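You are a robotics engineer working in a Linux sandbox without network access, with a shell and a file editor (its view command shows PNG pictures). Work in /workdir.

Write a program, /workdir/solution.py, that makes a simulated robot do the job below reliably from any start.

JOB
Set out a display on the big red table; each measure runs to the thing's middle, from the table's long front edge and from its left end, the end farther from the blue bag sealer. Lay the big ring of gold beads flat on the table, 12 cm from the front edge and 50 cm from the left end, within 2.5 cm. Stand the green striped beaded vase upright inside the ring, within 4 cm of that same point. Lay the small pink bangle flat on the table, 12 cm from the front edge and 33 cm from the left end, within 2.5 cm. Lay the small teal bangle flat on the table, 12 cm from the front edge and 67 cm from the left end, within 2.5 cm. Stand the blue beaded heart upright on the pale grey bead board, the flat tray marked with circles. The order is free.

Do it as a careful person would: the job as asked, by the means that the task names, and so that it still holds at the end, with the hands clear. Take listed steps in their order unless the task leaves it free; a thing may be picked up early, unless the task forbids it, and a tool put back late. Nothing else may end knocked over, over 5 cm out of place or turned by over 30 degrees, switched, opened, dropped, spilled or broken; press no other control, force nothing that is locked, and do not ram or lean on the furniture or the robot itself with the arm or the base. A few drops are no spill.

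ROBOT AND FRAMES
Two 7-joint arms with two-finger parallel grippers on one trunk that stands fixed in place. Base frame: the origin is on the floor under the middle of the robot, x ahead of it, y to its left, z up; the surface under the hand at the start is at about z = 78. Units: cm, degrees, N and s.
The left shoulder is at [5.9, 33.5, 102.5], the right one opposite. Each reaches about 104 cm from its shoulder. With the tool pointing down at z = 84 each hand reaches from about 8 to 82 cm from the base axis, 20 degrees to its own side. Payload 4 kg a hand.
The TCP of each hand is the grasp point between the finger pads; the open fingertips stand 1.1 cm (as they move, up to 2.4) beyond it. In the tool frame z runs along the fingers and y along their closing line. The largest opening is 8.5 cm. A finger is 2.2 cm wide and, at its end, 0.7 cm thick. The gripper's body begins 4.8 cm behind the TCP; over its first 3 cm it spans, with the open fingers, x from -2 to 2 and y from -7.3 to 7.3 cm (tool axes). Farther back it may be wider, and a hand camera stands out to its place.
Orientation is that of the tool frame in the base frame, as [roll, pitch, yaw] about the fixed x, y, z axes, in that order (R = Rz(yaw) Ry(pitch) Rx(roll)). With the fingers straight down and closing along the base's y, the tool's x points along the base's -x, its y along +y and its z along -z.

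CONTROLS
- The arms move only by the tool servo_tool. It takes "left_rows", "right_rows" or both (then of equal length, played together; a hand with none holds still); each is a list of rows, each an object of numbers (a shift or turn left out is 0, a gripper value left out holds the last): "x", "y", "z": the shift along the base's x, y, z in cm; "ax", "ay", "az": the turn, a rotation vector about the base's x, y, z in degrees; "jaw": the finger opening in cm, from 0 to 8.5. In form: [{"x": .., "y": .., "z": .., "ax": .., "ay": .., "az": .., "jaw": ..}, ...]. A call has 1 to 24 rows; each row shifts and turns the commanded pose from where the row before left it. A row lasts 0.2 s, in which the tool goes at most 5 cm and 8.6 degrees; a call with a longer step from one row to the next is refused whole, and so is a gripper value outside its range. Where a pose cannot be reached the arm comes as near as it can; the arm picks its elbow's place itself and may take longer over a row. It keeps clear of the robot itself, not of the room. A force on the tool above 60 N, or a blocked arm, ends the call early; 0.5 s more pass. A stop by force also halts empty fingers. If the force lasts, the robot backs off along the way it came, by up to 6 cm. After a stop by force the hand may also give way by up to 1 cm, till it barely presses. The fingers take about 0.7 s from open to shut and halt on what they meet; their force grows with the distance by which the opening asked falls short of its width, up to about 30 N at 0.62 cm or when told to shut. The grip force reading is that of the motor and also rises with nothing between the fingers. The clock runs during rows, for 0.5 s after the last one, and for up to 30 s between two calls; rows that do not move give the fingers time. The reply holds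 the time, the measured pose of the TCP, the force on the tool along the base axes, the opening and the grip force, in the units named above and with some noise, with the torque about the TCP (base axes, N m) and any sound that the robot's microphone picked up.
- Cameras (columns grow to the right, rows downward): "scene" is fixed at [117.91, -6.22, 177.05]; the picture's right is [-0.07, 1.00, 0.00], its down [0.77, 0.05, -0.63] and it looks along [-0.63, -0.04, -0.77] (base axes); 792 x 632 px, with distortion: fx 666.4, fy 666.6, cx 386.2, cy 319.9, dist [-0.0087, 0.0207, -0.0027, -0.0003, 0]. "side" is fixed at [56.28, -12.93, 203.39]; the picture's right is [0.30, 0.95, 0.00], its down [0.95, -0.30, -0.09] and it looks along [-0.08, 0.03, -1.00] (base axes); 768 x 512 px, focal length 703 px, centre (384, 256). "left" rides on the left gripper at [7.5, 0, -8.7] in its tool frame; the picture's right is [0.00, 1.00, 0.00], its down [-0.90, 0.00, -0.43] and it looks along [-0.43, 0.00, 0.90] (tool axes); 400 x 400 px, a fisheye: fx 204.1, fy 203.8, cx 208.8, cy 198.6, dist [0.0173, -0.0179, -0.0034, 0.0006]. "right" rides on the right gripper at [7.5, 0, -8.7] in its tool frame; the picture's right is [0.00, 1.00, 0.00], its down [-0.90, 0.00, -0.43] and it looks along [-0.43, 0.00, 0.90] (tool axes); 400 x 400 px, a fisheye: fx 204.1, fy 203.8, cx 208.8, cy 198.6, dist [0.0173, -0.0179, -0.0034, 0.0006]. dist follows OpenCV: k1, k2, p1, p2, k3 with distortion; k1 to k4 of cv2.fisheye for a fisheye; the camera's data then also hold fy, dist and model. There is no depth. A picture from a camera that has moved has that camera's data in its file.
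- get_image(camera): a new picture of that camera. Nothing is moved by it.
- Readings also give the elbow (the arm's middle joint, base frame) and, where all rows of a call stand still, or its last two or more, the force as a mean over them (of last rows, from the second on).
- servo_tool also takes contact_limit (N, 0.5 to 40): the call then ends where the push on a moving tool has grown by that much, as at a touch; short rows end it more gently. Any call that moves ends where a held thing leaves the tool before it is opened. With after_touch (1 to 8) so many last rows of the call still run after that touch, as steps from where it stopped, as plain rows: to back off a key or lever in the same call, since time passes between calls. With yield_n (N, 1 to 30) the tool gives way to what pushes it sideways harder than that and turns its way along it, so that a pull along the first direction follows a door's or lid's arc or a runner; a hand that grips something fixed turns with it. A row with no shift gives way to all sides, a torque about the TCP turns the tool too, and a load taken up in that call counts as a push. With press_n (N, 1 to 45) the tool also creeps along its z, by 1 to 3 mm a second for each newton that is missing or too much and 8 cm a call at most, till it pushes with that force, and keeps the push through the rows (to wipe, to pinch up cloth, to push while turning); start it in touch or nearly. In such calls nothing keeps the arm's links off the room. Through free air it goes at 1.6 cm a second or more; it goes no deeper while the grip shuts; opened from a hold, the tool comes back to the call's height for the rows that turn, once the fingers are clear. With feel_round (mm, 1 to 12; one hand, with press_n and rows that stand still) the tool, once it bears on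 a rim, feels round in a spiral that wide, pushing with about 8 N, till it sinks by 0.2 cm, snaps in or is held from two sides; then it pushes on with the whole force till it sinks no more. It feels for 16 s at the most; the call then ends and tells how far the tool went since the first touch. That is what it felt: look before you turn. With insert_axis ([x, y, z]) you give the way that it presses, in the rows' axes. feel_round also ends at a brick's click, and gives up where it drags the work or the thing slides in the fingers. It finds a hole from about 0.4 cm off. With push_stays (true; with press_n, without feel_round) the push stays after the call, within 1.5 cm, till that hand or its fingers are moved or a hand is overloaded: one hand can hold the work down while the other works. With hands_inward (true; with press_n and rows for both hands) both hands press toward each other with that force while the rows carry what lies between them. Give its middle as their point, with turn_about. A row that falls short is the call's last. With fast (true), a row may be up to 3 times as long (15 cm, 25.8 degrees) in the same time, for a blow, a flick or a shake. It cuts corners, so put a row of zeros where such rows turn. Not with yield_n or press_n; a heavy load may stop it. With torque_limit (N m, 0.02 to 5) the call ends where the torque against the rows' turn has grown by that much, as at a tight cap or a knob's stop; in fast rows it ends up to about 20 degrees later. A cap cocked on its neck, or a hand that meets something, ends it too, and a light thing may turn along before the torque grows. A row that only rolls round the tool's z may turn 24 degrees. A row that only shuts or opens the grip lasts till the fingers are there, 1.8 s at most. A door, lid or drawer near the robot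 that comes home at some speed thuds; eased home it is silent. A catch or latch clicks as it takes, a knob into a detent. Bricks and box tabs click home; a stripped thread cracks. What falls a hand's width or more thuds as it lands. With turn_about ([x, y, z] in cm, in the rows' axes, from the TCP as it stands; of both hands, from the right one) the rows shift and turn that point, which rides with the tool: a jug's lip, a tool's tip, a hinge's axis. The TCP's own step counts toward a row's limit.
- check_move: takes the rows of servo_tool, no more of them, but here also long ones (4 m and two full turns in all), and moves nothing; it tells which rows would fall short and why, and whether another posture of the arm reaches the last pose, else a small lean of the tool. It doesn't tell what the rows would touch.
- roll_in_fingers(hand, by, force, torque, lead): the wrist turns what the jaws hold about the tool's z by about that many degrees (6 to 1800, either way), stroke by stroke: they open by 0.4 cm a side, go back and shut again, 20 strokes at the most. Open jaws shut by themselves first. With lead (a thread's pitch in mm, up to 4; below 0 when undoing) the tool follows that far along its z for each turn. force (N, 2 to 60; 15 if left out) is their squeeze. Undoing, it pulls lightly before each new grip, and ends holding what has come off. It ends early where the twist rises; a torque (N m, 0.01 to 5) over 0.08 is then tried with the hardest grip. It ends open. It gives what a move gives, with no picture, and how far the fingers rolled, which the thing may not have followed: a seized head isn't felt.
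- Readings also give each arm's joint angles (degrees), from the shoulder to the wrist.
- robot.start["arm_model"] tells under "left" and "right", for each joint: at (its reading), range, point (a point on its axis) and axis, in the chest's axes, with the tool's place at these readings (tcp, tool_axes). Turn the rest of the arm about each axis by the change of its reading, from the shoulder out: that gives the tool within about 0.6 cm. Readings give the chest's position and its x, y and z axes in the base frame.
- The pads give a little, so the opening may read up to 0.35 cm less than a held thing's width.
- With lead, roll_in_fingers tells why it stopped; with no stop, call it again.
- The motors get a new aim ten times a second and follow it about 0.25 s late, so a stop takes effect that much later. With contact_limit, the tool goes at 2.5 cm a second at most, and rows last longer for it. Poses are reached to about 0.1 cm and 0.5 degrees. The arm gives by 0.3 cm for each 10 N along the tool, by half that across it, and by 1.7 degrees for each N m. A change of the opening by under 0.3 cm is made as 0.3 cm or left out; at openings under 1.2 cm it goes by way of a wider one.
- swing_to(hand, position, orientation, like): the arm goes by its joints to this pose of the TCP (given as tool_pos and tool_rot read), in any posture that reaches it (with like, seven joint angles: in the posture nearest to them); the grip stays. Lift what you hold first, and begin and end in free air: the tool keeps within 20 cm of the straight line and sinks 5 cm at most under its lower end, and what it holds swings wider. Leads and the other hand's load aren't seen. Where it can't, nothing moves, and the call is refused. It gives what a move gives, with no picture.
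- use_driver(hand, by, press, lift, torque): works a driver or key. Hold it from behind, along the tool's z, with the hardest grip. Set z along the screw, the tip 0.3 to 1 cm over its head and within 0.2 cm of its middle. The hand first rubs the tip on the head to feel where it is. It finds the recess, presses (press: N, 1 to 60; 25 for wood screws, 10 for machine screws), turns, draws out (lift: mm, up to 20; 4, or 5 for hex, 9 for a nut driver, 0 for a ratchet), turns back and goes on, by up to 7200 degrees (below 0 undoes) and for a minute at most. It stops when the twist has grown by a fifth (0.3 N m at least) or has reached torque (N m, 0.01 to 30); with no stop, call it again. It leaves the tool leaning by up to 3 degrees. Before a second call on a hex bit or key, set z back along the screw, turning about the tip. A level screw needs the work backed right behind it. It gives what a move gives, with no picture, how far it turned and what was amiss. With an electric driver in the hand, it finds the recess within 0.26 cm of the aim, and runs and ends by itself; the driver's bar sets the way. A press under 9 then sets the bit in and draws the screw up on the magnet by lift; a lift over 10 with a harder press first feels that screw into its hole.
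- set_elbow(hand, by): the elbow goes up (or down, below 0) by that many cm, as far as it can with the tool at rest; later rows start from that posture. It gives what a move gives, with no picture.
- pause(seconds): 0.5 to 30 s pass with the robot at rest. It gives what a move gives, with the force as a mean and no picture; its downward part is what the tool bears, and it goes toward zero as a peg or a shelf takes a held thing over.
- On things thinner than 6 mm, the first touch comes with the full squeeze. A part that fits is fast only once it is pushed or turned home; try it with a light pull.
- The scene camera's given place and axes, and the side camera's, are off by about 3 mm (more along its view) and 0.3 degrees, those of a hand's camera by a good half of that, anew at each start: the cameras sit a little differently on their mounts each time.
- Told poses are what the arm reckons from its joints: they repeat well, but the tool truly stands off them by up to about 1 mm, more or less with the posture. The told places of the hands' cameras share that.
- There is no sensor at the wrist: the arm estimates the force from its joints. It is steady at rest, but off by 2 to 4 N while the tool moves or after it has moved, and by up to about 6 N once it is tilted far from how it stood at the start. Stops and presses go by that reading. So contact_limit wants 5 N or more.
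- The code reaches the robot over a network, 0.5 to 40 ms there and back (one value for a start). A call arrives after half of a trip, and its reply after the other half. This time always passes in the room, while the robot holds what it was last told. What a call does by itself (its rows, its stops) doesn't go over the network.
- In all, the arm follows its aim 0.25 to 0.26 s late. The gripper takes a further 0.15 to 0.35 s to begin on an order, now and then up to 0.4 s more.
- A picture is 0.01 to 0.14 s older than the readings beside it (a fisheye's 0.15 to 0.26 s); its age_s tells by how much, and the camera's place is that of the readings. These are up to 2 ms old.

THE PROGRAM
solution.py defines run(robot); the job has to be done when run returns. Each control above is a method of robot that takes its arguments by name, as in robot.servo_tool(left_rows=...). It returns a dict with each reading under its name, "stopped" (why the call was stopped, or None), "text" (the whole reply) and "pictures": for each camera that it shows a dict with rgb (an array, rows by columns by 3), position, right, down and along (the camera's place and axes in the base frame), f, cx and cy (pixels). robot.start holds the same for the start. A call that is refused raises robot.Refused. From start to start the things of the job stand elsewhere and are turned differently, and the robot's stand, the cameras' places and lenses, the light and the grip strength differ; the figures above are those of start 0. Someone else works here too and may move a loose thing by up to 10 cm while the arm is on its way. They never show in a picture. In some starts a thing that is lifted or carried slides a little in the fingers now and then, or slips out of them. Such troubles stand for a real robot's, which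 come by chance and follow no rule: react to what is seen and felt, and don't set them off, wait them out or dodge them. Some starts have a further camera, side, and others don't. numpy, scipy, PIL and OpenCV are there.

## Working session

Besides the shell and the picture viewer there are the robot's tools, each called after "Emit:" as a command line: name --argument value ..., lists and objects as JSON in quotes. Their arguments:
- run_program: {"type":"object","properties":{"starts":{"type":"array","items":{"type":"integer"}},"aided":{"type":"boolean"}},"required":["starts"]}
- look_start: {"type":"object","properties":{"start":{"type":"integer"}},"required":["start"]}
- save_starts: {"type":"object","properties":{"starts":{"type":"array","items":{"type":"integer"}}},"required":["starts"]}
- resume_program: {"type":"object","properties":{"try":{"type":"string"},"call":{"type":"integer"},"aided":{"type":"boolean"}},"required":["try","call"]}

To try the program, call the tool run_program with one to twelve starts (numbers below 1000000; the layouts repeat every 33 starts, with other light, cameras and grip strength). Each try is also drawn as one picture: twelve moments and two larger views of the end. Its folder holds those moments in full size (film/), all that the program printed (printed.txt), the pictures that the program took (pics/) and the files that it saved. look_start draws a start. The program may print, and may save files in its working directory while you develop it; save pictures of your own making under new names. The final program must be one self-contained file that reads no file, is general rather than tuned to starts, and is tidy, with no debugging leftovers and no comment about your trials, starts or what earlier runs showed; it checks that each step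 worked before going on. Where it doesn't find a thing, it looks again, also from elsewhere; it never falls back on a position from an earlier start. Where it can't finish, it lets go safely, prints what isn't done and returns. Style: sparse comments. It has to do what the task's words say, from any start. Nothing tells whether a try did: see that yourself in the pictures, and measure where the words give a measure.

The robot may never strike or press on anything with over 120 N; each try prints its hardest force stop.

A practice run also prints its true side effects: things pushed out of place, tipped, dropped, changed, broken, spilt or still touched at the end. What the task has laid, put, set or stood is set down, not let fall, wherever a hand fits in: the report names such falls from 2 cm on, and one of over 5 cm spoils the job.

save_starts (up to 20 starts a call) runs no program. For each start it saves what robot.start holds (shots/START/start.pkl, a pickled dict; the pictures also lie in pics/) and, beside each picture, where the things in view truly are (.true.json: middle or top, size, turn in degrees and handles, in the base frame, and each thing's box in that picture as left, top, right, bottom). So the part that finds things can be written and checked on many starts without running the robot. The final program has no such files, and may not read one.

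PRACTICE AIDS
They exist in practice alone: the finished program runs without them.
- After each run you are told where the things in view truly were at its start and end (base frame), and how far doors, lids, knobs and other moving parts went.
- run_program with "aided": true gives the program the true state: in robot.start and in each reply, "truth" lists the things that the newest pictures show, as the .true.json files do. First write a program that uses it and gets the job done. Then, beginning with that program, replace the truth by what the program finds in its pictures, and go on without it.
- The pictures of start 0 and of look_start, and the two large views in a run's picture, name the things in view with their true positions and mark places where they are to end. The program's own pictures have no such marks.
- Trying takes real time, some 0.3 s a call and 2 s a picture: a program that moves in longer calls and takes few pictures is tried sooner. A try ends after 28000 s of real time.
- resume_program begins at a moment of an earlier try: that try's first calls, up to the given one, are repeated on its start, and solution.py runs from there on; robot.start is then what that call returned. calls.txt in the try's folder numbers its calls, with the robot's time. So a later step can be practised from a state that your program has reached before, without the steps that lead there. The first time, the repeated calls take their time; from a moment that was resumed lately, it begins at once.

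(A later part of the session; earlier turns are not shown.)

```bash
cd /workdir; cat src/d_job.py
```

```text
class Table:
    """What is known of the table and the things on it."""

    def __init__(self):
        self.corner = None
        self.where = {}
        self.unsure = set()
        self.views = []
        self.clutter = np.zeros((0, 3))

    def point(self, from_front, from_left):
        return placed(np.array([from_front, -from_left, 0.0]), self.corner)

    def inset(self, point):
        """How far a point lies inside the table's front edge and left end."""
        depth, across, _ = (point[:3] - self.corner.at) @ self.corner.axes
        return min(depth, -across)

    def board_inset(self, point):
        board = self.where.get('board')
        return -np.inf if board is None else (BOARD_HALF - np.abs((point[:3] - board.at) @ board.axes)[:2]).min()

    def ground(self, point):
        """The point of the table or of the board that lies under a point."""
        return np.r_[point[:2], TABLE_Z + (BOARD_FLOOR if self.board_inset(point) > 0 else 0.0)]

    def balls(self, names):
        return [placed_balls(BODIES[name].balls, self.where[name]) for name in names if name in self.where]

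    def shapes(self, names, margin):
        return [part for balls in self.balls(names) for part in surface(balls, margin)]

    def rim(self):
        return [placed(BOARD_OUTLINE, self.where['board'])] if 'board' in self.where else []

    def find(self, view, name):
        near = self.where.get(name)
        view = view.without([placed(np.vstack([ellipse(3.8, 3.8, 0), *solid.parts]), self.where[other])
                             for other, solid in SOLIDS.items() if other != name and other in self.where])
        if name == 'board':
            return find_board(view, near)
        if name in HOOPS:
            return find_hoop(view, HOOPS[name], self.ground, near)
        return find_solid(view, SOLIDS[name], self.ground, near)

    def measure(self, view, name):
        """Takes a thing's place from a close view, and tells whether it was seen."""
        place = self.find(view, name)
        if place is not None:
            self.where[name] = place
            self.unsure.discard(name)
        return place is not None

    def glance(self, views, names):
        """Checks known places against distant views; a thing that is new, moved or unseen becomes unsure."""
        for name in names:
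            old = self.where.get(name)
            nearest = sorted(views, key=lambda view: 0 if old is None else gap(view.at, old.at))
            new = next(filter(None, (self.find(view, name) for view in nearest)), None)
            if new is None:
                self.unsure.add(name)
            elif old is None or upright(new) != upright(old) or gap(new.at, old.at) > (1.0 if name in HOOPS else 2.5):
                self.where[name] = new
                self.unsure.add(name)

    def map_clutter(self):
        discs = [placed(ellipse(hoop.radius + hoop.bead, hoop.radius + hoop.bead, hoop.bead / 2), self.where[name])
                 for name, hoop in HOOPS.items() if name in self.where]
        board = [(points[:, None] + ellipse(0.7, 0.7, 0, 8)).reshape(-1, 3) for points in self.rim()]
        points = find_clutter(self.views, self.shapes(SOLIDS, 1.5), discs, board)
        for balls in self.balls(BODIES):
            points = points[(np.linalg.norm(points[:, None] - balls[:, :3], axis=2) - balls[:, 3]).min(1) > 2.5]
        self.clutter = points[np.array([self.board_inset(point) < -1 for point in points], bool)]

    def space(self, ignore=None, more=()):
        return Space([self.clutter, *self.rim(), *self.shapes(set(BODIES) - {ignore}, 0.0), *more])

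    def done(self, name):
        place = self.where.get(name)
        if place is None or self.corner is None or not upright(place):
            return False
        if name == 'heart':
            return self.board_inset(place.at) > 3
        if name == 'vase':
            return self.done('ring') and gap(place.at, self.where['ring'].at) < 2.2
        return gap(place.at, self.point(FROM_FRONT, FROM_LEFT[name])) < 1.3

    def goals(self, name):
        """The points where a thing may be set for good now, the best first."""
        if name in HOOPS:
            return [self.point(FROM_FRONT, FROM_LEFT[name])]
        if name == 'vase':
            return [self.where['ring'].at] if self.done('ring') else []
        cleared = all(hoop in self.where and self.board_inset(self.where[hoop].at) <= -3 for hoop in HOOPS)
        if 'board' not in self.where or not cleared:
            return []
        return list(placed(box((0, -3, 3), (0, -1.5, 1.5), (BOARD_FLOOR,)), self.where['board']))

    def spare_spots(self, name):
        """Points near a thing where it would be in the way of nothing, the nearest first."""
        goals = [self.goals(hoop)[0] for hoop in HOOPS if not self.done(hoop)]
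        spots = [self.point(depth, along) for depth in (11, 15, 19, 23) for along in range(10, 111, 4)]
        spots = [spot for spot in spots if all(gap(spot, goal) > 16 for goal in goals)]
        return sorted(spots, key=lambda spot: gap(spot, self.where[name].at))

    def spots_round(self, point):
        """Points of the table and the board round a point, the nearest first."""
        shifts = sorted(box(range(-12, 13, 3), range(-12, 13, 3), (0,)), key=np.linalg.norm)
        spots = [self.ground(point + shift) for shift in shifts]
        return [spot for spot in spots if self.inset(spot) > 5 and abs(self.board_inset(spot)) > 3]


def fingertips_at(point, heading, tilt, width):
    """The pose in which the fingertips, closed to a width, just clear a point of the ground."""
    pose = np.r_[point + (0.1 + 1.1 * abs(np.sin(np.radians(tilt)))) * UP, heading, tilt]
    return shifted(pose, -fingertip(width) * tool_axes(pose)[:, 2])


def grips(arm, name, place, ground):
    """Poses in which the arm could take a thing, and how awkward each is."""
    bearing, poses = arm.bearing(place.at), []
    usual = bearing - SIDEWAYS * arm.outward * (name == 'vase')
    if name in HOOPS:
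        for side, heading, tilt in itertools.product((-90, 90), usual + np.arange(-60, 61, 12), range(0, 41, 4)):
            bead = place.at + HOOPS[name].radius * direction(heading + side) + min(tilt / 36, 0.7) * direction(heading)
            poses.append(fingertips_at(ground(bead), heading, tilt, HOOPS[name].bead))
    elif name == 'heart' and upright(place):
        for end, tilt in itertools.product((0, 180), range(0, 41, 2)):
            pose = np.r_[place.at + 7.0 * UP, usual + wrap(heading_of(place.axes[:, 0]) + end - usual), tilt]
            poses.append(shifted(pose, -0.9 * tool_axes(pose)[:, 2]))
    elif name == 'heart':  # fallen, it fits between the fingers only at its point
        heading = usual + wrap(heading_of(place.axes[:, 2]) - usual)
        for tilt in range(-24, 33, 4):
            poses.append(fingertips_at(ground(placed((1.5 + tilt / 50) * UP, place)), heading, tilt, 6.5))
    else:
        poses = [np.r_[place.at + 25.7 * UP, usual - arm.outward * swivel, 90] for swivel in (0, -10, 10, 20)]
    poses = np.array([pose for pose in poses if abs(pose[3] - usual) < 165]).reshape(-1, 5)
    return poses, 0.3 * np.minimum(np.abs(poses[:, 4]), 45) + ((poses[:, 3] - usual) / 25) ** 2


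def settings(arm, load, spots):
    """Poses that set a load on one of the spots, and how awkward each is. What has slid is turned least."""
    name, grip, held = load[:3]
    tilt, middle, extra = lean(held), held.at, 0.0
    inward, swivels = (SIDEWAYS, (0, -10, 10, 20)) if name == 'vase' else (0, range(-72, 73, 12))
    if load.taken_fallen():  # a fallen heart is tipped up only once it lies straight ahead of the arm
        swivels, extra = (0,), max(tilt - 62, 0)
        if tilt > 70 or abs(grip[3] - arm.bearing(grip)) > 25:
            centre = SOLIDS[name].middle * UP
            tilt, middle, extra = grip[4], placed(centre, held), 40.0
            spots = [spot + placed(centre, FALLEN_HEART)[2] * UP for spot in spots if gap(spot, arm.shoulder) < 58]
    poses, costs = [], []
    for spot, swivel in itertools.product(spots, swivels):
        usual = grip[3] if load.slid else arm.bearing(spot) - arm.outward * inward
        poses.append(np.r_[spot, usual - arm.outward * swivel, tilt])
        costs.append(extra + 2 * gap(spot, spots[0]) + (swivel / 25) ** 2)
    poses = np.reshape(poses, (-1, 5))
    poses[:, :3] -= tool_axes(poses) @ middle
    return poses, np.array(costs)


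def way_out(name, pose):
    """The shift from a grip to where the fingers are clear of the thing."""
    return 7 * UP if pose[4] < 50 else -(13 if name == 'vase' else 7) * direction(pose[3])


def way_in(name, pose):
    """The shift from a grip to where the hand first looks at the thing."""
    return way_out(name, pose) + (12 if name == 'vase' else 0) * UP


def best_setting(space, arm, load, spots):
    poses, costs = settings(arm, load, spots)
    if not len(poses):
        return np.inf, None
    hand = hand_balls(BODIES[load.name].jaw)
    balls = placed_balls(BODIES[load.name].balls * (1, 1, 1, 0 if load.name == 'vase' else 1), load.held)
    costs += space.cost(arm, poses, np.vstack([hand, balls]))
    costs += space.cost(arm, np.array([shifted(pose, way_out(load.name, pose)) for pose in poses]), hand)
    return costs.min(), poses[costs.argmin()] if costs.min() < np.inf else None


def viewpoints(target, headings, tilts, distances):
    """Poses whose camera sees the target clear of the fingers, in the order given."""
    options = np.array([np.r_[target, heading, tilt, distance]
                        for heading, distance, tilt in itertools.product(headings, distances, tilts)])
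    axes = tool_axes(options)
    options[:, :3] -= axes[..., 2] * options[:, 5:] + 5 * axes[..., 0]
    return options[options[:, 2] <= CEILING, :5]


class Job:
    def __init__(self, robot):
        self.robot = robot
        self.troubles = (Trouble, robot.Refused)
        readings = dict(robot.start)
        self.arms = [Arm(robot, side, readings) for side in ('left', 'right')]
        self.table = Table()
        self.tries = Counter()
        self.searches = Counter()
        self.failed_grips = {name: [] for name in TASKS}
        self.set_aside = set()

    def other(self, arm):
        return self.arms[arm is self.arms[0]]

    def attempt(self, step, *arguments):
        """Runs a step. If it fails, tells of the trouble and gives it."""
        try:
            step(*arguments)
        except self.troubles as trouble:
            print(trouble)
            return trouble
        return None

    def space_for(self, arm):
        other = self.other(arm)
        return self.table.space(arm.load and arm.load.name, [other.bulk(other.pose())])

    def follow(self, arm, target):
        """Takes the hand and its load to a pose by a way that is clear and in reach; a load is kept low."""
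        space, load, balls = self.space_for(arm), arm.load, hand_balls(arm.opening())
        if load is None:
            routes = space.routes(arm, target, balls, 0.0, lambda pose: pose[0] > 30)
        else:
            balls = np.vstack([balls, placed_balls(BODIES[load.name].balls, load.held)])
            routes = space.routes(arm, target, balls, 25.0, lambda pose: self.table.inset(load.place(pose).at) > 8)
        route = next((route for route in routes if not route or arm.reaches(route)), None)
        if route is None:
            raise Trouble(f'the {arm.side} arm finds no clear way')
        for end in route:
            strides = 1 if load is None else int(arm.distance(end) / BODIES[load.name].stride) + 1
            for pose in np.linspace(arm.pose(), end, strides + 1)[1:]:
                arm.move(pose, FAST if load is None else STEADY)

    def change_posture(self, arm, posture):
        """Swings the empty hand high above the table, where it is farthest from the vase."""
        vase = self.table.where.get('vase')
        spots = [np.array([44.0, arm.outward * y, CEILING]) for y in (12, 32, 52)]
        for spot in sorted(spots, key=lambda at: 0 if vase is None else -min(gap(at, vase.at), 26))[:2]:
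            poses = {'down': np.r_[spot, arm.bearing(spot), 8],
                     'level': np.r_[spot, arm.bearing(spot) - SIDEWAYS * arm.outward, 90]}
            self.follow(arm, poses[arm.posture])
            with contextlib.suppress(self.robot.Refused):
                return arm.swing(poses[posture], posture)
        raise Trouble(f'the {arm.side} arm cannot change its posture')

    def unwind(self, arm):
        """Rolls the forearm back while the wrist is nearly straight, and then the upper arm."""
        for pose in (np.r_[arm.shoulder + (60.0, 0.0, 27.5), 0.0, 72.0], arm.lookout):
            self.follow(arm, pose)
            arm.swing(pose, 'down')

    def travel(self, arm, target):
        """Takes an empty hand to a pose, with the other one out of the way."""
        if target is not arm.lookout:
            self.travel(self.other(arm), self.other(arm).lookout)
        if arm.posture is None:
            arm.move(shifted(arm.pose(), (arm.lookout - arm.pose())[2] * UP), FAST)
            arm.swing(arm.lookout, 'down')
        if arm.wound_up():
            self.attempt(self.unwind, arm)
        posture = 'level' if target[4] > 75 else 'down'
        if posture != arm.posture:
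            self.change_posture(arm, posture)
        if np.abs(arm.pose() - target).max() > 1.0:
            self.follow(arm, target)

    def look(self, arm):
        self.table.views.append(arm.look())
        return self.table.views[-1]

    def survey(self):
        """Looks over the whole table from both lookouts and with the fixed cameras."""
        table = self.table
        for arm in sorted(self.arms, key=lambda arm: arm.pose()[2]):
            self.travel(arm, arm.lookout)
            arm.jaw(OPEN)
        table.views = []
        table.glance([self.look(arm) for arm in self.arms], THINGS)
        table.corner = table.corner or find_corner(table.views)
        self.search(THINGS)
        for camera in ('scene', 'side'):
            if camera in self.robot.start['pictures']:
                table.views.append(View(self.robot.get_image(camera=camera)['pictures'][camera]))
        table.map_clutter()

    def search(self, names):
        """Looks from further places for things that aren't found, and for the table's corner."""
        table = self.table
        names = [name for name in names if name not in table.where and self.searches[name] < 4]
        self.searches.update(names)
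        stations = ((-20, 56, 28), (28, 46, 10), (-35, 46, 10), (10, 58, 28))
        for (swivel, distance, tilt), arm in itertools.product(stations, self.arms[::-1]):
            names = [name for name in names if name not in table.where]
            if not names and table.corner is not None:
                return
            at = arm.shoulder + distance * direction(swivel * arm.outward)
            self.travel(arm, np.r_[at[:2], CEILING - 1, swivel * arm.outward, tilt])
            table.glance([self.look(arm)], names)
            table.corner = table.corner or find_corner([view for view in table.views if view.fisheye])
        if 'board' in table.where and self.look_closely('board', (0, -30, 30)):
            table.glance(table.views[-1:], [name for name in names if name not in table.where])

    def look_closely(self, name, swivels):
        """Takes the handier camera close to a thing, from a side that one of the swivels gives."""
        place, vase = self.table.where[name], self.table.where.get('vase')
        target, tilts, distances = placed(3 * UP, place), (5, 15, 28, 40), (20, 27, 34)
        if name == 'vase':
            target, distances = placed(30 * UP, place), (11, 14)
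        elif name == 'ring' and vase is not None and gap(vase.at, place.at) < 6:
            tilts = (50, 40)
        space, options = self.table.space(), []
        for arm in self.arms:
            poses = viewpoints(target, arm.bearing(target) + np.array(swivels), tilts, distances)
            costs = space.cost(arm, poses, hand_balls(OPEN)) + np.arange(len(poses)) + gap(arm.shoulder, target)
            costs += 5 * (gap(arm.pose(), arm.lookout) < 1)
            options += [(cost, arm, pose) for cost, pose in zip(costs, poses) if cost < np.inf]
        if options:
            _, arm, pose = min(options, key=lambda option: option[0])
            self.travel(arm, pose)
        return bool(options) and self.table.measure(self.look(arm), name)

    def inspect(self, name):
        """Measures a thing from close by, and searches for it if it isn't where it was."""
        for _ in range(2):
            self.search([name])
            if name not in self.table.where:
                break
            if self.look_closely(name, (0, -30, 30)) or self.look_closely(name, (-50, 50)):
                return
            del self.table.where[name]
        raise Trouble(f'the {name} is not to be seen')

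    def plan(self, name, spots):
        """The arm and grip that best take a thing to one of the spots, or None."""
        place, hand, best = self.table.where[name], hand_balls(BODIES[name].jaw), (np.inf, None)
        for arm, other in itertools.permutations(self.arms):
            poses, costs = grips(arm, name, place, self.table.ground)
            if not len(poses):
                continue
            space = self.table.space(name, [other.bulk(other.lookout)])
            costs += space.cost(arm, poses, hand)
            for way in (way_in, way_out):
                costs += space.cost(arm, np.array([shifted(pose, way(name, pose)) for pose in poses]), hand) / 2
            for failed_arm, failed in self.failed_grips[name]:
                costs += 8 * (failed_arm is arm) * (np.abs(poses - failed) < (2, 2, 2, 8, 3)).all(1)
            for i in np.argsort(costs):
                if costs[i] >= best[0]:
                    break
                load = Load(name, poses[i], within(place, tool_place(poses[i])))
                cost = costs[i] + best_setting(space, arm, load, spots)[0]
                if cost < best[0]:
                    best = cost, (arm, poses[i])
        return best[1]

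    def aim(self, arm, name, pose, limit):
        """Looks at the thing once more and gives the grip that follows its small shift."""
        old = self.table.where[name]
        if not self.table.measure(arm.look(), name):
            raise Trouble(f'the {name} has gone from under the hand')
        new = self.table.where[name]
        swivel = (heading_of(new.axes[:, 0]) - heading_of(old.axes[:, 0]) + 90) % 180 - 90
        if gap(new.at, old.at) > limit or abs(swivel) > 15 or upright(new) != upright(old):
            raise Trouble(f'the {name} has moved')
        shift = (new.at - old.at) * (1, 1, 0)
        if name == 'vase':  # seen from the side, its distance is less sure than it was from above
            shift = tool_axes(pose)[:, 1] * (shift @ tool_axes(pose)[:, 1])
            self.table.where[name] = Place(old.at + shift, old.axes)
        return np.r_[old.at + shift + turn('z', swivel) @ (pose[:3] - old.at), pose[3] + swivel, pose[4]]

    def take(self, arm, name, pose):
        """Closes the hand on a thing, looking at it on the way in, and lifts it."""
        body, out = BODIES[name], way_out(name, pose)
        self.travel(arm, shifted(pose, way_in(name, pose)))
        arm.jaw(body.jaw)
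        if name == 'vase':
            self.aim(arm, name, pose, 4.0)
            if arm.probe(shifted(pose, out), STEADY):
                raise Trouble('the hand met something on its way to the vase')
        for before, after, limit in ((1.0, 0.5, 2.5), (0.5, 0.0, 1.2)):
            pose = self.aim(arm, name, pose, limit)
            arm.settle(shifted(pose, out * before))
            if arm.probe(shifted(pose, out * after)) and arm.distance(pose) > 0.5:
                raise Trouble(f'the hand met something on its way to the {name}')
        arm.settle(pose)
        if name == 'heart':
            self.aim(arm, name, pose, 0.9)
        arm.jaw(0)
        if not arm.holds(name):
            raise Trouble(f'the fingers missed the {name}')
        view = arm.look()
        if name in HOOPS:
            self.table.measure(view, name)
        at, axes = within(self.table.where[name], arm.tool())
        arm.load = Load(name, arm.pose(), Place(at * (1, name in HOOPS, 1), axes), arm.opening(), view)
        self.table.unsure.add(name)
        arm.move(shifted(arm.pose(), body.lift * UP), SLOW)

    def watch(self, arm):
        """Checks how a held heart or vase sits in the fingers, and whether the place that it goes to has moved."""
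        load, view = arm.load, arm.look()
        self.table.where[load.name] = load.place(arm.pose())
        if load.name == 'vase':
            then, now = (fit_held(view, SOLIDS['vase'], tool_place(pose), load.held)
                         for view, pose in ((load.view, load.grip), (view, arm.pose())))
            if not (then and now):
                raise Slip('the vase is not seen in the fingers')
            spin = now.axes @ then.axes.T
            held = Place(now.at + spin @ (load.held.at - then.at), spin @ load.held.axes)
            arm.load = load._replace(held=held)
        self.table.glance([view, self.other(arm).look().without(arm.fingers())], [SUPPORTS[load.name]])

    def hover(self, arm, spots_for):
        """Carries the load to just above the best of its spots, and gives the pose that sets it there."""
        name = arm.load.name
        pose = best_setting(self.space_for(arm), arm, arm.load, spots_for(name))[1]
        if pose is None:
            raise Trouble(f'there is no room to set the {name} down')
        self.follow(arm, shifted(pose, BODIES[name].lift * UP))
        return pose

    def put(self, arm, spots_for):
        """Carries the load to one of its spots, sets it down and draws the hand back."""
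        name, pose = arm.load.name, self.hover(arm, spots_for)
        if name in SOLIDS:
            self.watch(arm)
            pose = self.hover(arm, spots_for)
        above = shifted(pose, BODIES[name].lift * UP)
        arm.settle(above)
        touched = arm.probe(shifted(pose, (0.0 if name in HOOPS else -0.5) * UP))
        if touched and arm.pose()[2] > pose[2] + (2.0 if name == 'heart' else 1.2):
            arm.move(above, SLOW)
            raise Trouble(f'the {name} met something before it was down')
        self.table.where[name] = arm.load.place(pose)
        self.release(arm, name)

    def release(self, arm, name):
        arm.load = None
        if name in SOLIDS:
            arm.jaw(min(arm.opening() + 0.7, OPEN))
        arm.jaw(BODIES[name].jaw)
        arm.move(shifted(arm.pose(), way_out(name, arm.pose())), STEADY)

    def side_view(self, arm):
        """A picture of a hand's load that the other hand takes, as nearly along the closing line as it can."""
        other, load = self.other(arm), arm.load
        self.table.where[load.name] = load.place(arm.pose())
        target = placed(SOLIDS[load.name].middle * UP, load.place(arm.pose()))
        poses = viewpoints(target, other.bearing(target) + np.arange(-45, 46, 15), (40, 55, 70), (24, 32, 42))
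        costs = self.space_for(other).cost(other, poses, hand_balls(OPEN))
        costs += 0.4 * np.linalg.norm(poses[:, :3] - target, axis=1)
        costs -= 30 * np.abs(tool_axes(poses)[..., 2] @ arm.tool().axes[:, 1])
        for i in np.argsort(costs):
            if costs[i] < np.inf and other.reaches([poses[i]]):
                self.follow(other, poses[i])
                view = other.look().without(arm.fingers())
                self.follow(other, other.lookout)
                return view
        raise Trouble(f'the {other.side} hand cannot look at the {load.name}')

    def rescue(self, arm):
        """Sees how a heart or vase that has slid now sits in the fingers, and stands it on the nearest clear ground."""
        load, view = arm.load, self.side_view(arm)
        held = load.held
        for _ in range(2):
            held = held and fit_held(view, SOLIDS[load.name], arm.tool(), held)
        if held is None:
            raise Trouble(f'the {load.name} is not seen in the fingers')
        arm.load = Load(load.name, arm.pose(), held, arm.opening(), arm.look(), slid=True)
        foot = arm.load.place(arm.pose()).at
        arm.move(shifted(arm.pose(), self.table.ground(foot) + BODIES[load.name].lift * UP - foot), SLOW)
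        self.put(arm, lambda name: self.table.spots_round(foot) + self.table.spare_spots(name))

    def let_go(self, arm, name, origin, trouble):
        """After a step that failed: sets down what is still held, and backs the hand away."""
        self.table.unsure.add(name)
        if arm.load and not isinstance(trouble, Slip):
            trouble = self.attempt(self.put, arm, lambda _: [origin] + self.table.spare_spots(name))
        for _ in range(3):
            if isinstance(trouble, Slip) and name in SOLIDS and arm.holds(name) and not arm.load.taken_fallen():
                trouble = self.attempt(self.rescue, arm)
        if trouble is None:
            return
        load, arm.load = arm.load, None
        if load and arm.holds(name):
            foot = load.place(arm.pose()).at
            self.attempt(arm.probe, shifted(arm.pose(), self.table.ground(foot) - foot - 1.5 * UP))
        if load:
            self.table.where[name] = load.place(arm.pose())
        if load or arm.pose()[2] < origin[2] + (27 if name == 'vase' else 13):
            self.release(arm, name)

    def shift(self, name, spots_for):
        """Moves a thing to one of its spots. Tells whether there was a way to try it."""
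        self.table.map_clutter()
        plan = self.plan(name, spots_for(name))
        if plan is None:
            return False
        arm, pose = plan
        self.tries[name] += 1
        origin = self.table.ground(self.table.where[name].at)
        trouble = self.attempt(self.take, arm, name, pose) or self.attempt(self.put, arm, spots_for)
        if trouble:
            self.failed_grips[name].append(plan)
            self.let_go(arm, name, origin, trouble)
        else:
            self.inspect(name)
        return True

    def step(self):
        """Moves the next thing that needs it. Tells whether there was anything to try."""
        table = self.table

        def to_do():
            return [name for name in TASKS if name in table.where and not table.done(name) and self.tries[name] < 8]

        if 'vase' in table.unsure and 'vase' in table.where:
            self.inspect('vase')
        names = to_do()
        for name in names:
            if SUPPORTS.get(name) in table.unsure & set(table.where):
                self.inspect(SUPPORTS[name])
            if table.goals(name) or not upright(table.where[name]):
                self.inspect(name)
                spots_for = table.goals if upright(table.where[name]) else table.spare_spots
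                if table.done(name) or self.shift(name, spots_for):
                    return True
        for name in reversed(names):
            if name not in self.set_aside:
                self.set_aside.add(name)
                self.inspect(name)
                if self.shift(name, table.spare_spots):
                    return True
        for name in [name for name in THINGS if name in table.unsure and name in table.where]:
            self.inspect(name)
        return not set(to_do()) <= set(names)

    def run(self):
        for _ in range(24):
            try:
                self.survey()
                if self.table.corner is None or not self.step():
                    break
            except self.troubles as trouble:
                print(trouble)
        for arm in self.arms:
            self.attempt(self.travel, arm, arm.lookout)
        left = [task for name, task in TASKS.items() if not self.table.done(name)]
        print('Not done: ' + '; '.join(left) if left else 'The display is set out.')


def run(robot):
    Job(robot).run()
```

```bash
cd /workdir; cat src/c_arm.py; cat src/z_dev.py; cat src/a_head.py; ./build.sh
```

```text
def hand_balls(opening):
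    half, tip = opening / 2, fingertip(opening)
    balls = [(0, 0, -9.5, 4.0), (0, 0, -14, 4.3), (0, 0, -19, 4.5), (0, 0, -25, 5.0), (0, 0, -31, 5.5),
             (7.5, 0, -10.5, 2.6), (5.0, 0, -13, 3.0)]
    for side in (-1, 1):
        balls += [(0, side * (half + 0.2), tip - 0.6, 0.6), (0, side * (half + 0.5), tip - 2.4, 1.2),
                  (0, side * (half + 1.3), tip - 4.6, 1.8), (0, side * (half / 2 + 3.2), -6.8, 2.2)]
    return np.array(balls)


def finger_parts(opening):
    half, tip = opening / 2, fingertip(opening)
    parts = [box((-2.0, 2.4), (y, y + 3.0), (-8.5, -5.5)) for y in np.arange(-7.5, 7.5, 3.0)]
    for side in (-1, 1):
        knuckle = box((-1.4, 1.4), side * np.array([half - 0.1, half + 2.6]), (tip - 4.4,))
        parts.append(box((-1.15, 1.15), side * np.array([half - 0.1, half + 0.9]), (tip - 4.4, tip + 0.05)))
        parts.append(np.vstack([knuckle, box((-0.8, 0.8), (side * (half + 1.0),), (tip - 1.6,))]))
        parts.append(np.vstack([knuckle, box((-2.0, 2.0), side * np.array([0.8, 5.0]), (-7.5,))]))
    return parts


class Load(namedtuple('Load', 'name grip held opening view slid', defaults=(None, None, False))):
    """A thing in the hand: the pose that took it, its place in the tool's frame, and the opening and picture then."""

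    def taken_fallen(self):
        return lean(self.held) - self.grip[4] > 60

    def place(self, pose):
        tool = tool_place(pose)
        return Place(placed(self.held.at, tool), np.eye(3) if self.name in HOOPS else tool.axes @ self.held.axes)


class Arm:
    """One arm with its gripper and camera."""

    def __init__(self, robot, side, readings):
        self.robot, self.side, self.readings = robot, side, readings
        self.outward = 1 if side == 'left' else -1
        self.shoulder = SHOULDER * (1, self.outward, 1)
        self.lookout = np.array([46.0, 30.0 * self.outward, 119.0, 0.0, 10.0])
        self.posture = None
        self.load = None

    def opening(self):
        return min(float(self.readings[f'{self.side}_opening']), OPEN)

    def tool(self):
        position, angles = self.readings[f'{self.side}_tool_pos'], self.readings[f'{self.side}_tool_rot']
        return Place(np.array(position), turn('xyz', angles))

    def pose(self):
        at, axes = self.tool()
        heading = self.bearing(at) + wrap(heading_of(axes[:, 1]) + 90 - self.bearing(at))
        return np.r_[at, heading, np.degrees(np.arctan2(axes[2, 0], -axes[2, 2]))]

    def bearing(self, point):
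        return heading_of(point[:2] - self.shoulder[:2])

    def holds(self, name):
        return 0.7 * BODIES[name].width < self.opening() < min(1.6 * BODIES[name].width, OPEN - 0.2)

    def wound_up(self):
        """Whether the shoulder or the forearm has rolled over, as may happen where the wrist is straight."""
        return self.posture == 'down' and np.abs(self.readings[f'{self.side}_joint angles'][:5:2]).max() > 100

    def distance(self, pose):
        return np.linalg.norm((self.pose() - pose)[:3])

    def fingers(self):
        return [placed(part, self.tool()) for part in finger_parts(self.opening())]

    def look(self):
        return View(self.robot.get_image(camera=self.side)['pictures'][self.side]).without(self.fingers())

    def spread(self, poses, balls):
        """For rows of poses, with the elbow up: the balls of hand and arm, the wrist's reach and its bend."""
        axes = tool_axes(poses)
        wrist = poses[:, :3] - HAND * axes[..., 2]
        reach = np.linalg.norm(wrist - self.shoulder, axis=1, keepdims=True)
        along = (wrist - self.shoulder) / reach
        above = UP - along * along[:, 2:]
        run = (UPPER_ARM ** 2 - FOREARM ** 2 + reach ** 2) / (2 * reach)
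        rise = np.sqrt(np.maximum(UPPER_ARM ** 2 - run ** 2, 0)) / np.linalg.norm(above, axis=1, keepdims=True)
        elbow = self.shoulder + along * run + above * rise
        bend = np.degrees(np.arccos(np.clip(((wrist - elbow) * axes[..., 2]).sum(1) / FOREARM, -1, 1)))
        limbs = [wrist + (elbow - wrist) * share for share in (0.25, 0.5, 0.75, 1.0)]
        limbs += [elbow + (self.shoulder - elbow) * share for share in (0.25, 0.5)]
        centres = np.concatenate([poses[:, None, :3] + balls[:, :3] @ axes.transpose(0, 2, 1), np.stack(limbs, 1)], 1)
        return centres, np.r_[balls[:, 3], np.full(len(limbs), 6.0)], reach[:, 0], bend

    def bulk(self, pose):
        centres, radii, _, _ = self.spread(pose[None], hand_balls(OPEN))
        return surface(np.c_[centres[0], radii], 1.0)

    def rows(self, poses):
        at, axes = self.tool()
        axes = np.concatenate([axes[None], tool_axes(poses)])
        turns = np.degrees(Rotation.from_matrix(axes[1:] @ axes[:-1].transpose(0, 2, 1)).as_rotvec())
        steps = np.c_[np.diff(np.vstack([at, poses[:, :3]]), axis=0), turns]
        return [dict(zip(('x', 'y', 'z', 'ax', 'ay', 'az'), step)) for step in steps.tolist()]

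    def play(self, rows, **limits):
        self.readings.update(self.robot.servo_tool(**{f'{self.side}_rows': rows}, **limits))
        return self.readings['stopped']

    def reaches(self, poses):
        return 'fall short' not in self.robot.check_move(**{f'{self.side}_rows': self.rows(np.array(poses))})['text']

    def move(self, target, speed, feel=False):
        """Goes straight to a pose, easing in and out. With feel it ends at a touch and tells whether it did."""
        start = self.pose()
        length = max(np.linalg.norm((target - start)[:3]), 0.6 * np.linalg.norm((target - start)[3:]))
        count = int(1.5 * length / speed) + 2
        if count > 22:
            return self.move((start + target) / 2, speed, feel) or self.move(target, speed, feel)
        share = np.linspace(0, 1, count + 1)[1:, None]
        rows = self.rows(start + (target - start) * share ** 2 * (3 - 2 * share)) + [{}, {}]
        stopped = self.play(rows, **({'contact_limit': 6.0} if feel else {}))
        load = self.load
        if load and (abs(self.opening() - load.opening) > BODIES[load.name].play or 'left the tool' in (stopped or '')):
            raise Slip(f'the {load.name} slipped')
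        if stopped and not feel:
            raise Trouble(f'the {self.side} arm was {stopped}')
        if not stopped and self.distance(target) > 1.5:
            raise Trouble(f'the {self.side} arm fell short')
        return bool(stopped)

    def probe(self, target, speed=SLOW):
        """Moves until a touch and tells whether there was one. An early stop may be noise, so it has to come twice."""
        return self.move(target, speed, True) and (self.distance(target) < 1.0 or self.move(target, speed, True))

    def settle(self, target):
        if self.distance(target) > 0.12 or np.abs(self.pose() - target)[3:].max() > 1.0:
            self.move(target, SLOW, feel=True)

    def jaw(self, opening):
        if opening == 0 or abs(opening - self.opening()) > 0.2:
            self.play([{'jaw': float(opening)}, {}])

    def swing(self, pose, posture):
        """Changes by the joints to the posture for grips from above ('down') or from the side ('level')."""
        shoulder_turn = -self.outward * self.bearing(pose[:3] - HAND * tool_axes(pose)[:, 2])
        like = [float(shoulder_turn)] + {'down': [10, 0, 70, 0, 90, 0], 'level': [30, 0, 110, 88, -90, -12]}[posture]
        with warnings.catch_warnings():
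            warnings.simplefilter('ignore')
            angles = Rotation.from_matrix(tool_axes(pose)).as_euler('xyz', degrees=True).tolist()
        reply = self.robot.swing_to(hand=self.side, position=pose[:3].tolist(), orientation=angles, like=like)
        self.readings.update(reply)
        if self.readings['stopped']:
            raise Trouble(f"the {self.side} arm was {self.readings['stopped']}")
        self.posture = posture


class Space:
    """The points that an arm and its load keep clear of."""

    def __init__(self, points):
        self.tree = cKDTree(np.vstack([np.zeros((1, 3))] + [p.reshape(-1, 3) for p in points]))

    def rate(self, arm, poses, balls):
        """For rows of poses: how strained and crowded each is, its least clearance, and whether it is in reach."""
        centres, radii, reach, bend = arm.spread(poses, balls)
        clearance = np.minimum(self.tree.query(centres, distance_upper_bound=12.0)[0], 12.0) - radii
        wanted = np.minimum(2.0 + radii, 5.0)
        cost = (np.maximum(wanted - clearance, 0) ** 2).sum(1) + np.maximum(reach - 67, 0) + np.maximum(34 - reach, 0)
        return cost, clearance.min(1), (reach > 26.5) & (reach < 71) & (bend < 110)

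    def cost(self, arm, poses, balls):
        cost, clearance, in_reach = self.rate(arm, poses, balls)
        return np.where(in_reach & (clearance > 0), cost, np.inf)

    def routes(self, arm, target, balls, climb, allowed):
        """Clear ways to the target, best first: straight, raised at a price of climb for each cm, or by a detour."""
        start = arm.pose()
        at_ends = self.rate(arm, np.array([start, target]), balls)[1] - 0.3
        least = np.clip(at_ends.min(), -3.0, 0.5)
        sideways = direction(heading_of(target - start) + 90)
        handy = arm.shoulder + 48 * direction(arm.bearing((start + target) / 2))
        options = [(0, [start, target])]
        for rise in (0, 1.2, 3, 7, 12, 20, 40):
            top = max(start[2], target[2], min(max(start[2], target[2]) + rise, CEILING))
            a, b = (shifted(end, (top - end[2]) * UP) for end in (start, target))
            detours = [[shifted(a + (b - a) * share, aside * sideways)]
                       for share in (0.25, 0.5, 0.75) for aside in (-22, -14, -8, -4, 4, 8, 14, 22)]
            detours += [[], [np.r_[handy[:2], end[2:]] for end in (a, b)]]
            options += [(rise, [start, a, *vias, b, target]) for vias in detours if all(map(allowed, vias))]
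        legs = [np.linalg.norm(np.diff(way, axis=0)[:, :3], axis=1) for _, way in options]
        prices = [leg.sum() + climb * rise + len(leg) for (rise, _), leg in zip(options, legs)]
        found = []
        for i in np.argsort(prices):
            if len(found) >= 4 and prices[i] > min(cost for cost, _ in found):
                break
            way = options[i][1]
            poses = np.vstack([np.linspace(a, b, int(leg / 2) + 4) for a, b, leg in zip(way, way[1:], legs[i])])
            cost, clearance, in_reach = self.rate(arm, poses, balls)
            leaving = np.linalg.norm((poses - start)[:, :3], axis=1) < 6
            if np.where(leaving, clearance > min(least, at_ends[0]), in_reach & (clearance > least)).all():
                found.append((prices[i] + 0.3 * cost.mean() * (legs[i].sum() + 5), i))
        return [[b for a, b in zip(options[i][1], options[i][1][1:]) if np.abs(b - a).max() > 0.01]
                for _, i in sorted(found)[:4]]




# ---- development logging (not in the final file) ----
import pickle, time, traceback
np.set_printoptions(precision=2, suppress=True, linewidth=200)
LOG, CALLS = [], []
def note(*a):
    with open('out.txt', 'a') as f: _print(*a, file=f)
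def stack():
    return '>'.join(f.name for f in traceback.extract_stack()[:-2] if f.name in ('survey','search','inspect','take','put','watch','release','let_go','aim','change_posture','follow'))
class Spy:
    def __init__(s, r): s.r = r; s.start = r.start; s.Refused = r.Refused; s.st = {k: v for k, v in r.start.items() if k not in ('pictures', 'arm_model')}; s.n = 0
    def __getattr__(s, name):
        def f(**kw):
            s.n += 1
            try: r = getattr(s.r, name)(**kw)
            except s.Refused as e: note(s.n, name, 'REFUSED', e); raise
            s.st.update({k: v for k, v in r.items() if k not in ('pictures',)})
            if name == 'get_image':
                LOG.append(dict(tag=stack(), n=s.n, cam=kw['camera'], pic=r['pictures'][kw['camera']], truth=r.get('truth'), st=dict(s.st))); note(s.n, 'pic', len(LOG) - 1, kw['camera'], stack())
            elif name == 'check_move':
                if 'fall short' in r['text']: note(s.n, 'check', r['text'][:400])
            else:
                h = kw.get('hand') or ('left' if 'left_rows' in kw else 'right')
                CALLS.append((stack(), h, dict(s.st)))
                note(s.n, name[:5], h[0], 't=%.0f' % r['clock'], Arm(None, h, r).pose(), 'o', r[h + '_opening'], 'F', r[h + '_contact_force'], 'q', np.round(r[h + '_joint angles']).astype(int).tolist(), stack(), (r['stopped'] or '')[:70], *[l for l in r['text'].split('\n') if 'sound' in l or 'hear' in l or 'thud' in l or 'short' in l])
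            return r
        return f
_find, _plan, _print = Table.find, Job.plan, print
def print(*a):
    note('PRINT', *a)
    if a[0] != 'watch': _print(*a)
def find(self, view, name):
    p = _find(self, view, name)
    note('     find', name, None if p is None else (p.at, '%.0f' % heading_of(p.axes[:, 0]), 'up' if upright(p) else 'LYING'))
    return p
def plan(self, name, spots):
    t = time.time(); p = _plan(self, name, spots); note('   PLAN', name, p and (p[0].side, p[1]), '%.1fs' % (time.time() - t))
    CALLS.append(('plan', name, dict(where={k: tuple(v) for k, v in self.table.where.items()}, clutter=self.table.clutter.astype(np.float16), corner=tuple(self.table.corner))))
    return p
Table.find, Job.plan = find, plan
def run(robot):
    job = Job(Spy(robot))
    try: job.run()
    finally:
        note('CORNER', job.table.corner and job.table.corner.at, 'WHERE', {k: v.at for k, v in job.table.where.items()})
        pickle.dump(LOG, open('log.pkl', 'wb')); pickle.dump(CALLS, open('calls.pkl', 'wb'))
"""Sets out the bead display: ring, bangles, heart and vase, each looked at before and after it is moved.

Lengths are in cm and angles in degrees. A hand's pose is (x, y, z, heading, tilt): the tool leans
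from straight down by tilt towards heading, with its camera on the upper side.
"""
import contextlib
import copy
import itertools
import warnings
from collections import Counter, namedtuple

import cv2
import numpy as np
from scipy import ndimage
from scipy.spatial import Delaunay, cKDTree
from scipy.spatial.transform import Rotation

TABLE_Z = 78.0
FROM_FRONT = 12.0
FROM_LEFT = {'ring': 50.0, 'pink': 33.0, 'teal': 67.0}
TASKS = {'ring': 'lay the gold ring', 'pink': 'lay the pink bangle', 'teal': 'lay the teal bangle',
         'heart': 'stand the heart on the board', 'vase': 'stand the vase in the ring'}
SUPPORTS = {'heart': 'board', 'vase': 'ring'}
THINGS = ('vase', 'heart', 'board', 'ring', 'pink', 'teal')

SHOULDER = np.array([5.9, 33.5, 102.5])
UPPER_ARM, FOREARM, HAND = 42.1, 31.4, 31.0
CEILING = 121.0
OPEN = 8.5
SIDEWAYS = 55  # how far inward a level hand points from its arm
FAST, STEADY, SLOW = 4.5, 2.2, 0.8  # cm a row
UP = np.array([0.0, 0.0, 1.0])
WHITE_BALANCE = np.array([0.885, 1.0, 1.085], np.float32)

Place = namedtuple('Place', 'at axes')


class Trouble(Exception):
    """A step did not work; the job looks again and tries anew."""


class Slip(Trouble):
    """The load has slid out of its grip, wholly or in part."""


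def turn(axis, degrees):
    return Rotation.from_euler(axis, degrees, degrees=True).as_matrix()


def direction(heading):
    return np.array([np.cos(np.radians(heading)), np.sin(np.radians(heading)), 0.0])


def heading_of(vector):
    return np.degrees(np.arctan2(vector[1], vector[0]))


def wrap(angle):
    return (angle + 180) % 360 - 180


def gap(a, b):
    return np.hypot(a[0] - b[0], a[1] - b[1])


def ramp(values, low, high):
    return np.clip((values - low) / (high - low), 0, 1)


def ellipse(rx, ry, z, count=24):
    a = np.linspace(0, 2 * np.pi, count, endpoint=False)
    return np.c_[rx * np.cos(a), ry * np.sin(a), np.full(count, z)]


def box(xs, ys, zs):
    return np.array(list(itertools.product(xs, ys, zs)), float)


def placed(points, place):
    return points @ place.axes.T + place.at


def within(place, frame):
    return Place((place.at - frame.at) @ frame.axes, frame.axes.T @ place.axes)


def upright(place):
    return place.axes[2, 2] > 0.9


def lean(held):
    """The tool's tilt at which a thing, given in the tool's frame, is upright."""
    return np.degrees(np.arctan2(held.axes[0, 2], -held.axes[2, 2]))


def tool_axes(pose):
    """The tool's axes as columns, for one pose or for rows of poses."""
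    h, t = np.radians(pose[..., 3]), np.radians(pose[..., 4])
    x = np.stack([np.cos(t) * np.cos(h), np.cos(t) * np.sin(h), np.sin(t)], -1)
    z = np.stack([np.sin(t) * np.cos(h), np.sin(t) * np.sin(h), -np.cos(t)], -1)
    return np.stack([x, np.cross(z, x), z], -1)


def tool_place(pose):
    return Place(pose[:3], tool_axes(pose))


def shifted(pose, shift):
    return pose + np.r_[shift, 0, 0]


def fingertip(opening):
    """How far the fingertips stand beyond the TCP; they swing on 5.7 cm links."""
    return np.sqrt(5.7 ** 2 - (opening / 2 - 0.6) ** 2) - 3.3


def ball_ring(radius, z, size, count):
    return np.c_[ellipse(radius, radius, z, count), np.full(count, size)]


def placed_balls(balls, place):
    return np.c_[placed(balls[:, :3], place), balls[:, 3]]


def surface(balls, margin=0.0):
    """Points on each of the balls, which are rows of (x, y, z, radius)."""
    return balls[:, None, :3] + (balls[:, None, 3:] + margin) * BALL[::3]


BALL = np.vstack([ellipse(np.cos(e), np.cos(e), np.sin(e), 25) for e in np.radians(np.arange(-82.5, 90, 15))])
BOARD_HALF = np.array([12.0, 7.5])
BOARD_FLOOR, BOARD_RIM = 0.5, 1.2
BOARD_OUTLINE = np.vstack([box(np.linspace(-1, 1, 49), (-1, 1), (1,)), box((-1, 1), np.linspace(-1, 1, 31), (1,))])
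BOARD_OUTLINE *= (*BOARD_HALF, BOARD_RIM)

Hoop = namedtuple('Hoop', 'radius bead colour faintest')
HOOPS = {'ring': Hoop(6.0, 2.0, 'gold', 0.35),
         'pink': Hoop(3.4, 1.2, 'pink', 0.06),
         'teal': Hoop(3.4, 1.2, 'teal', 0.06)}

HEART = [BALL * (3.46, 2.68, 3.33) + (side * 2.5, 0, 7.68) for side in (-1, 1)]
HEART.append(np.vstack([ellipse(1.43, 0.69, 0.0), ellipse(5.63, 2.73, 5.7)]))
VASE = [np.vstack([ellipse(r, r, z) for r, z in profile]) for profile in (
    [(5.0, 3.5), (5.8, 6.0), (6.2, 12.0), (5.7, 18.0), (5.2, 20.3), (4.2, 22.4)],
    [(4.2, 27.2), (6.05, 29.2), (5.7, 30.0)])]

STANDING = Place(np.zeros(3), np.eye(3))
FALLEN_HEART = Place(0.7 * UP, turn('x', 81))

# parts: convex pieces in the thing's colour; middle: its height; weave: the widest break in that colour
Solid = namedtuple('Solid', 'parts colour middle weave')
SOLIDS = {'heart': Solid(HEART, 'blue', 6.5, 1.0), 'vase': Solid(VASE, 'green', 15.0, 4.6)}

HEART_BALLS = np.array([(-2.5, 0, 7.6, 3.4), (2.5, 0, 7.6, 3.4), (0, 0, 4.4, 3.1), (0, 0, 1.6, 1.6)])
VASE_BALLS = np.vstack([ball_ring(2.1, 1.5, 1.5, 6), ball_ring(5.3, 29.2, 1.5, 12),
                        [(0, 0, 7.5, 6.3), (0, 0, 12, 6.8), (0, 0, 17, 6.3), (0, 0, 24, 3.8)]])

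# balls: its bulk; width: where it is gripped; play: by how much a sound grip's opening may change;
# jaw: the opening that clears it; lift: how high it is carried; stride: how far between checks of the grip
Body = namedtuple('Body', 'balls width play jaw lift stride')
BODIES = {name: Body(ball_ring(hoop.radius, hoop.bead / 2, hoop.bead / 2, 16), hoop.bead, 0.5, hoop.bead + 2.2, 3.0, 30)
          for name, hoop in HOOPS.items()}
BODIES.update(heart=Body(HEART_BALLS, 5.3, 0.2, OPEN, 2.5, 4), vase=Body(VASE_BALLS, 7.0, 1.0, OPEN, 3.5, 30))


1274 solution.py
```

View /workdir/runs/042_start339/film.png

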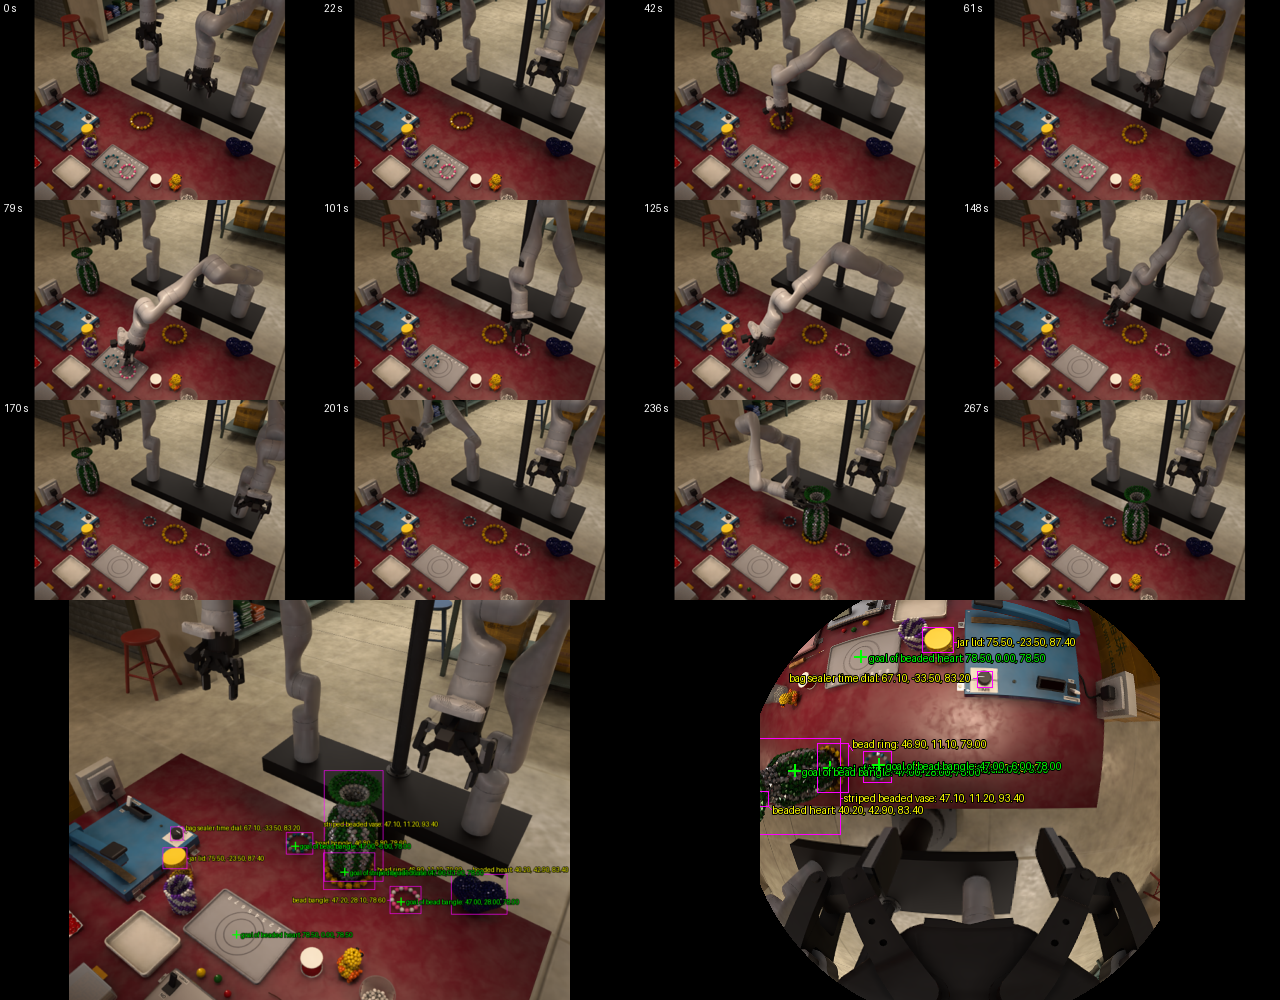

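Emit:
run_program --starts '[339]' --aided true

```text
start 339: the program ran to its end; ended at 317 s after 202 calls; force stops 0; side effects: none; picture: runs/043_start339/film.png
truly, at the start (base frame, cm): bead ring middle [49.1, -9.8, 79.0], turned -162.0 degrees; threading table front edge top [47.5, -4.0, 78.0], turned -90.0 degrees; striped beaded vase middle [46.5, -54.5, 93.4], turned 72.0 degrees; bead bangle middle [78.5, 5.0, 79.1], turned -90.0 degrees; bead bangle middle [79.0, -5.0, 79.1], turned -90.0 degrees; beaded heart middle [40.2, 42.9, 83.4], turned 101.0 degrees; bead board top [78.5, 0.0, 78.5], turned -90.0 degrees; beaded duck middle [71.4, 26.5, 81.7], turned -110.0 degrees; thread spool middle [75.5, 19.0, 80.2], turned -90.0 degrees
truly, at the end (base frame, cm): bead ring middle [47.1, 11.0, 79.0], turned -149.0 degrees; threading table front edge top [47.5, -4.0, 78.0], turned -90.0 degrees; striped beaded vase middle [47.0, 11.2, 93.4], turned 147.0 degrees; bead bangle middle [47.1, 28.0, 78.6], turned -7.0 degrees; bead bangle middle [46.9, -5.9, 78.6], turned -117.0 degrees; beaded heart middle [78.4, 0.2, 83.9], turned 156.0 degrees; bead board top [78.5, 0.0, 78.5], turned -90.0 degrees; bag sealer time dial middle [67.1, -33.5, 83.2], turned to 0.0 degrees (shut 0.0, open 180.0); jar lid middle [75.5, -23.5, 87.4], turned -90.0 degrees
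truly, parts that move: bag sealer time dial turns from 0 (shut) to 180 (open) degrees: 0 at the start, 0 to 0 on the way, 0 at the end; bag sealer power switch turns from -28 (shut) to 28 (open) degrees: -28 at the start, -28 to -28 on the way, -28 at the end; bead gauge power switch turns from -28 (shut) to 28 (open) degrees: -28 at the start, -28 to -28 on the way, -28 at the end; bead spinner power switch turns from -28 (shut) to 28 (open) degrees: -28 at the start, -28 to -28 on the way, -28 at the end; counting scale tare button slides from 0 (shut) to 2 (open) mm: -0 at the start, -0 to -0 on the way, -0 at the end; bag sealer arm turns from -13 (shut) to 0 (open) degrees: -13 at the start, -13 to -13 on the way, -13 at the end
The display is set out.
```

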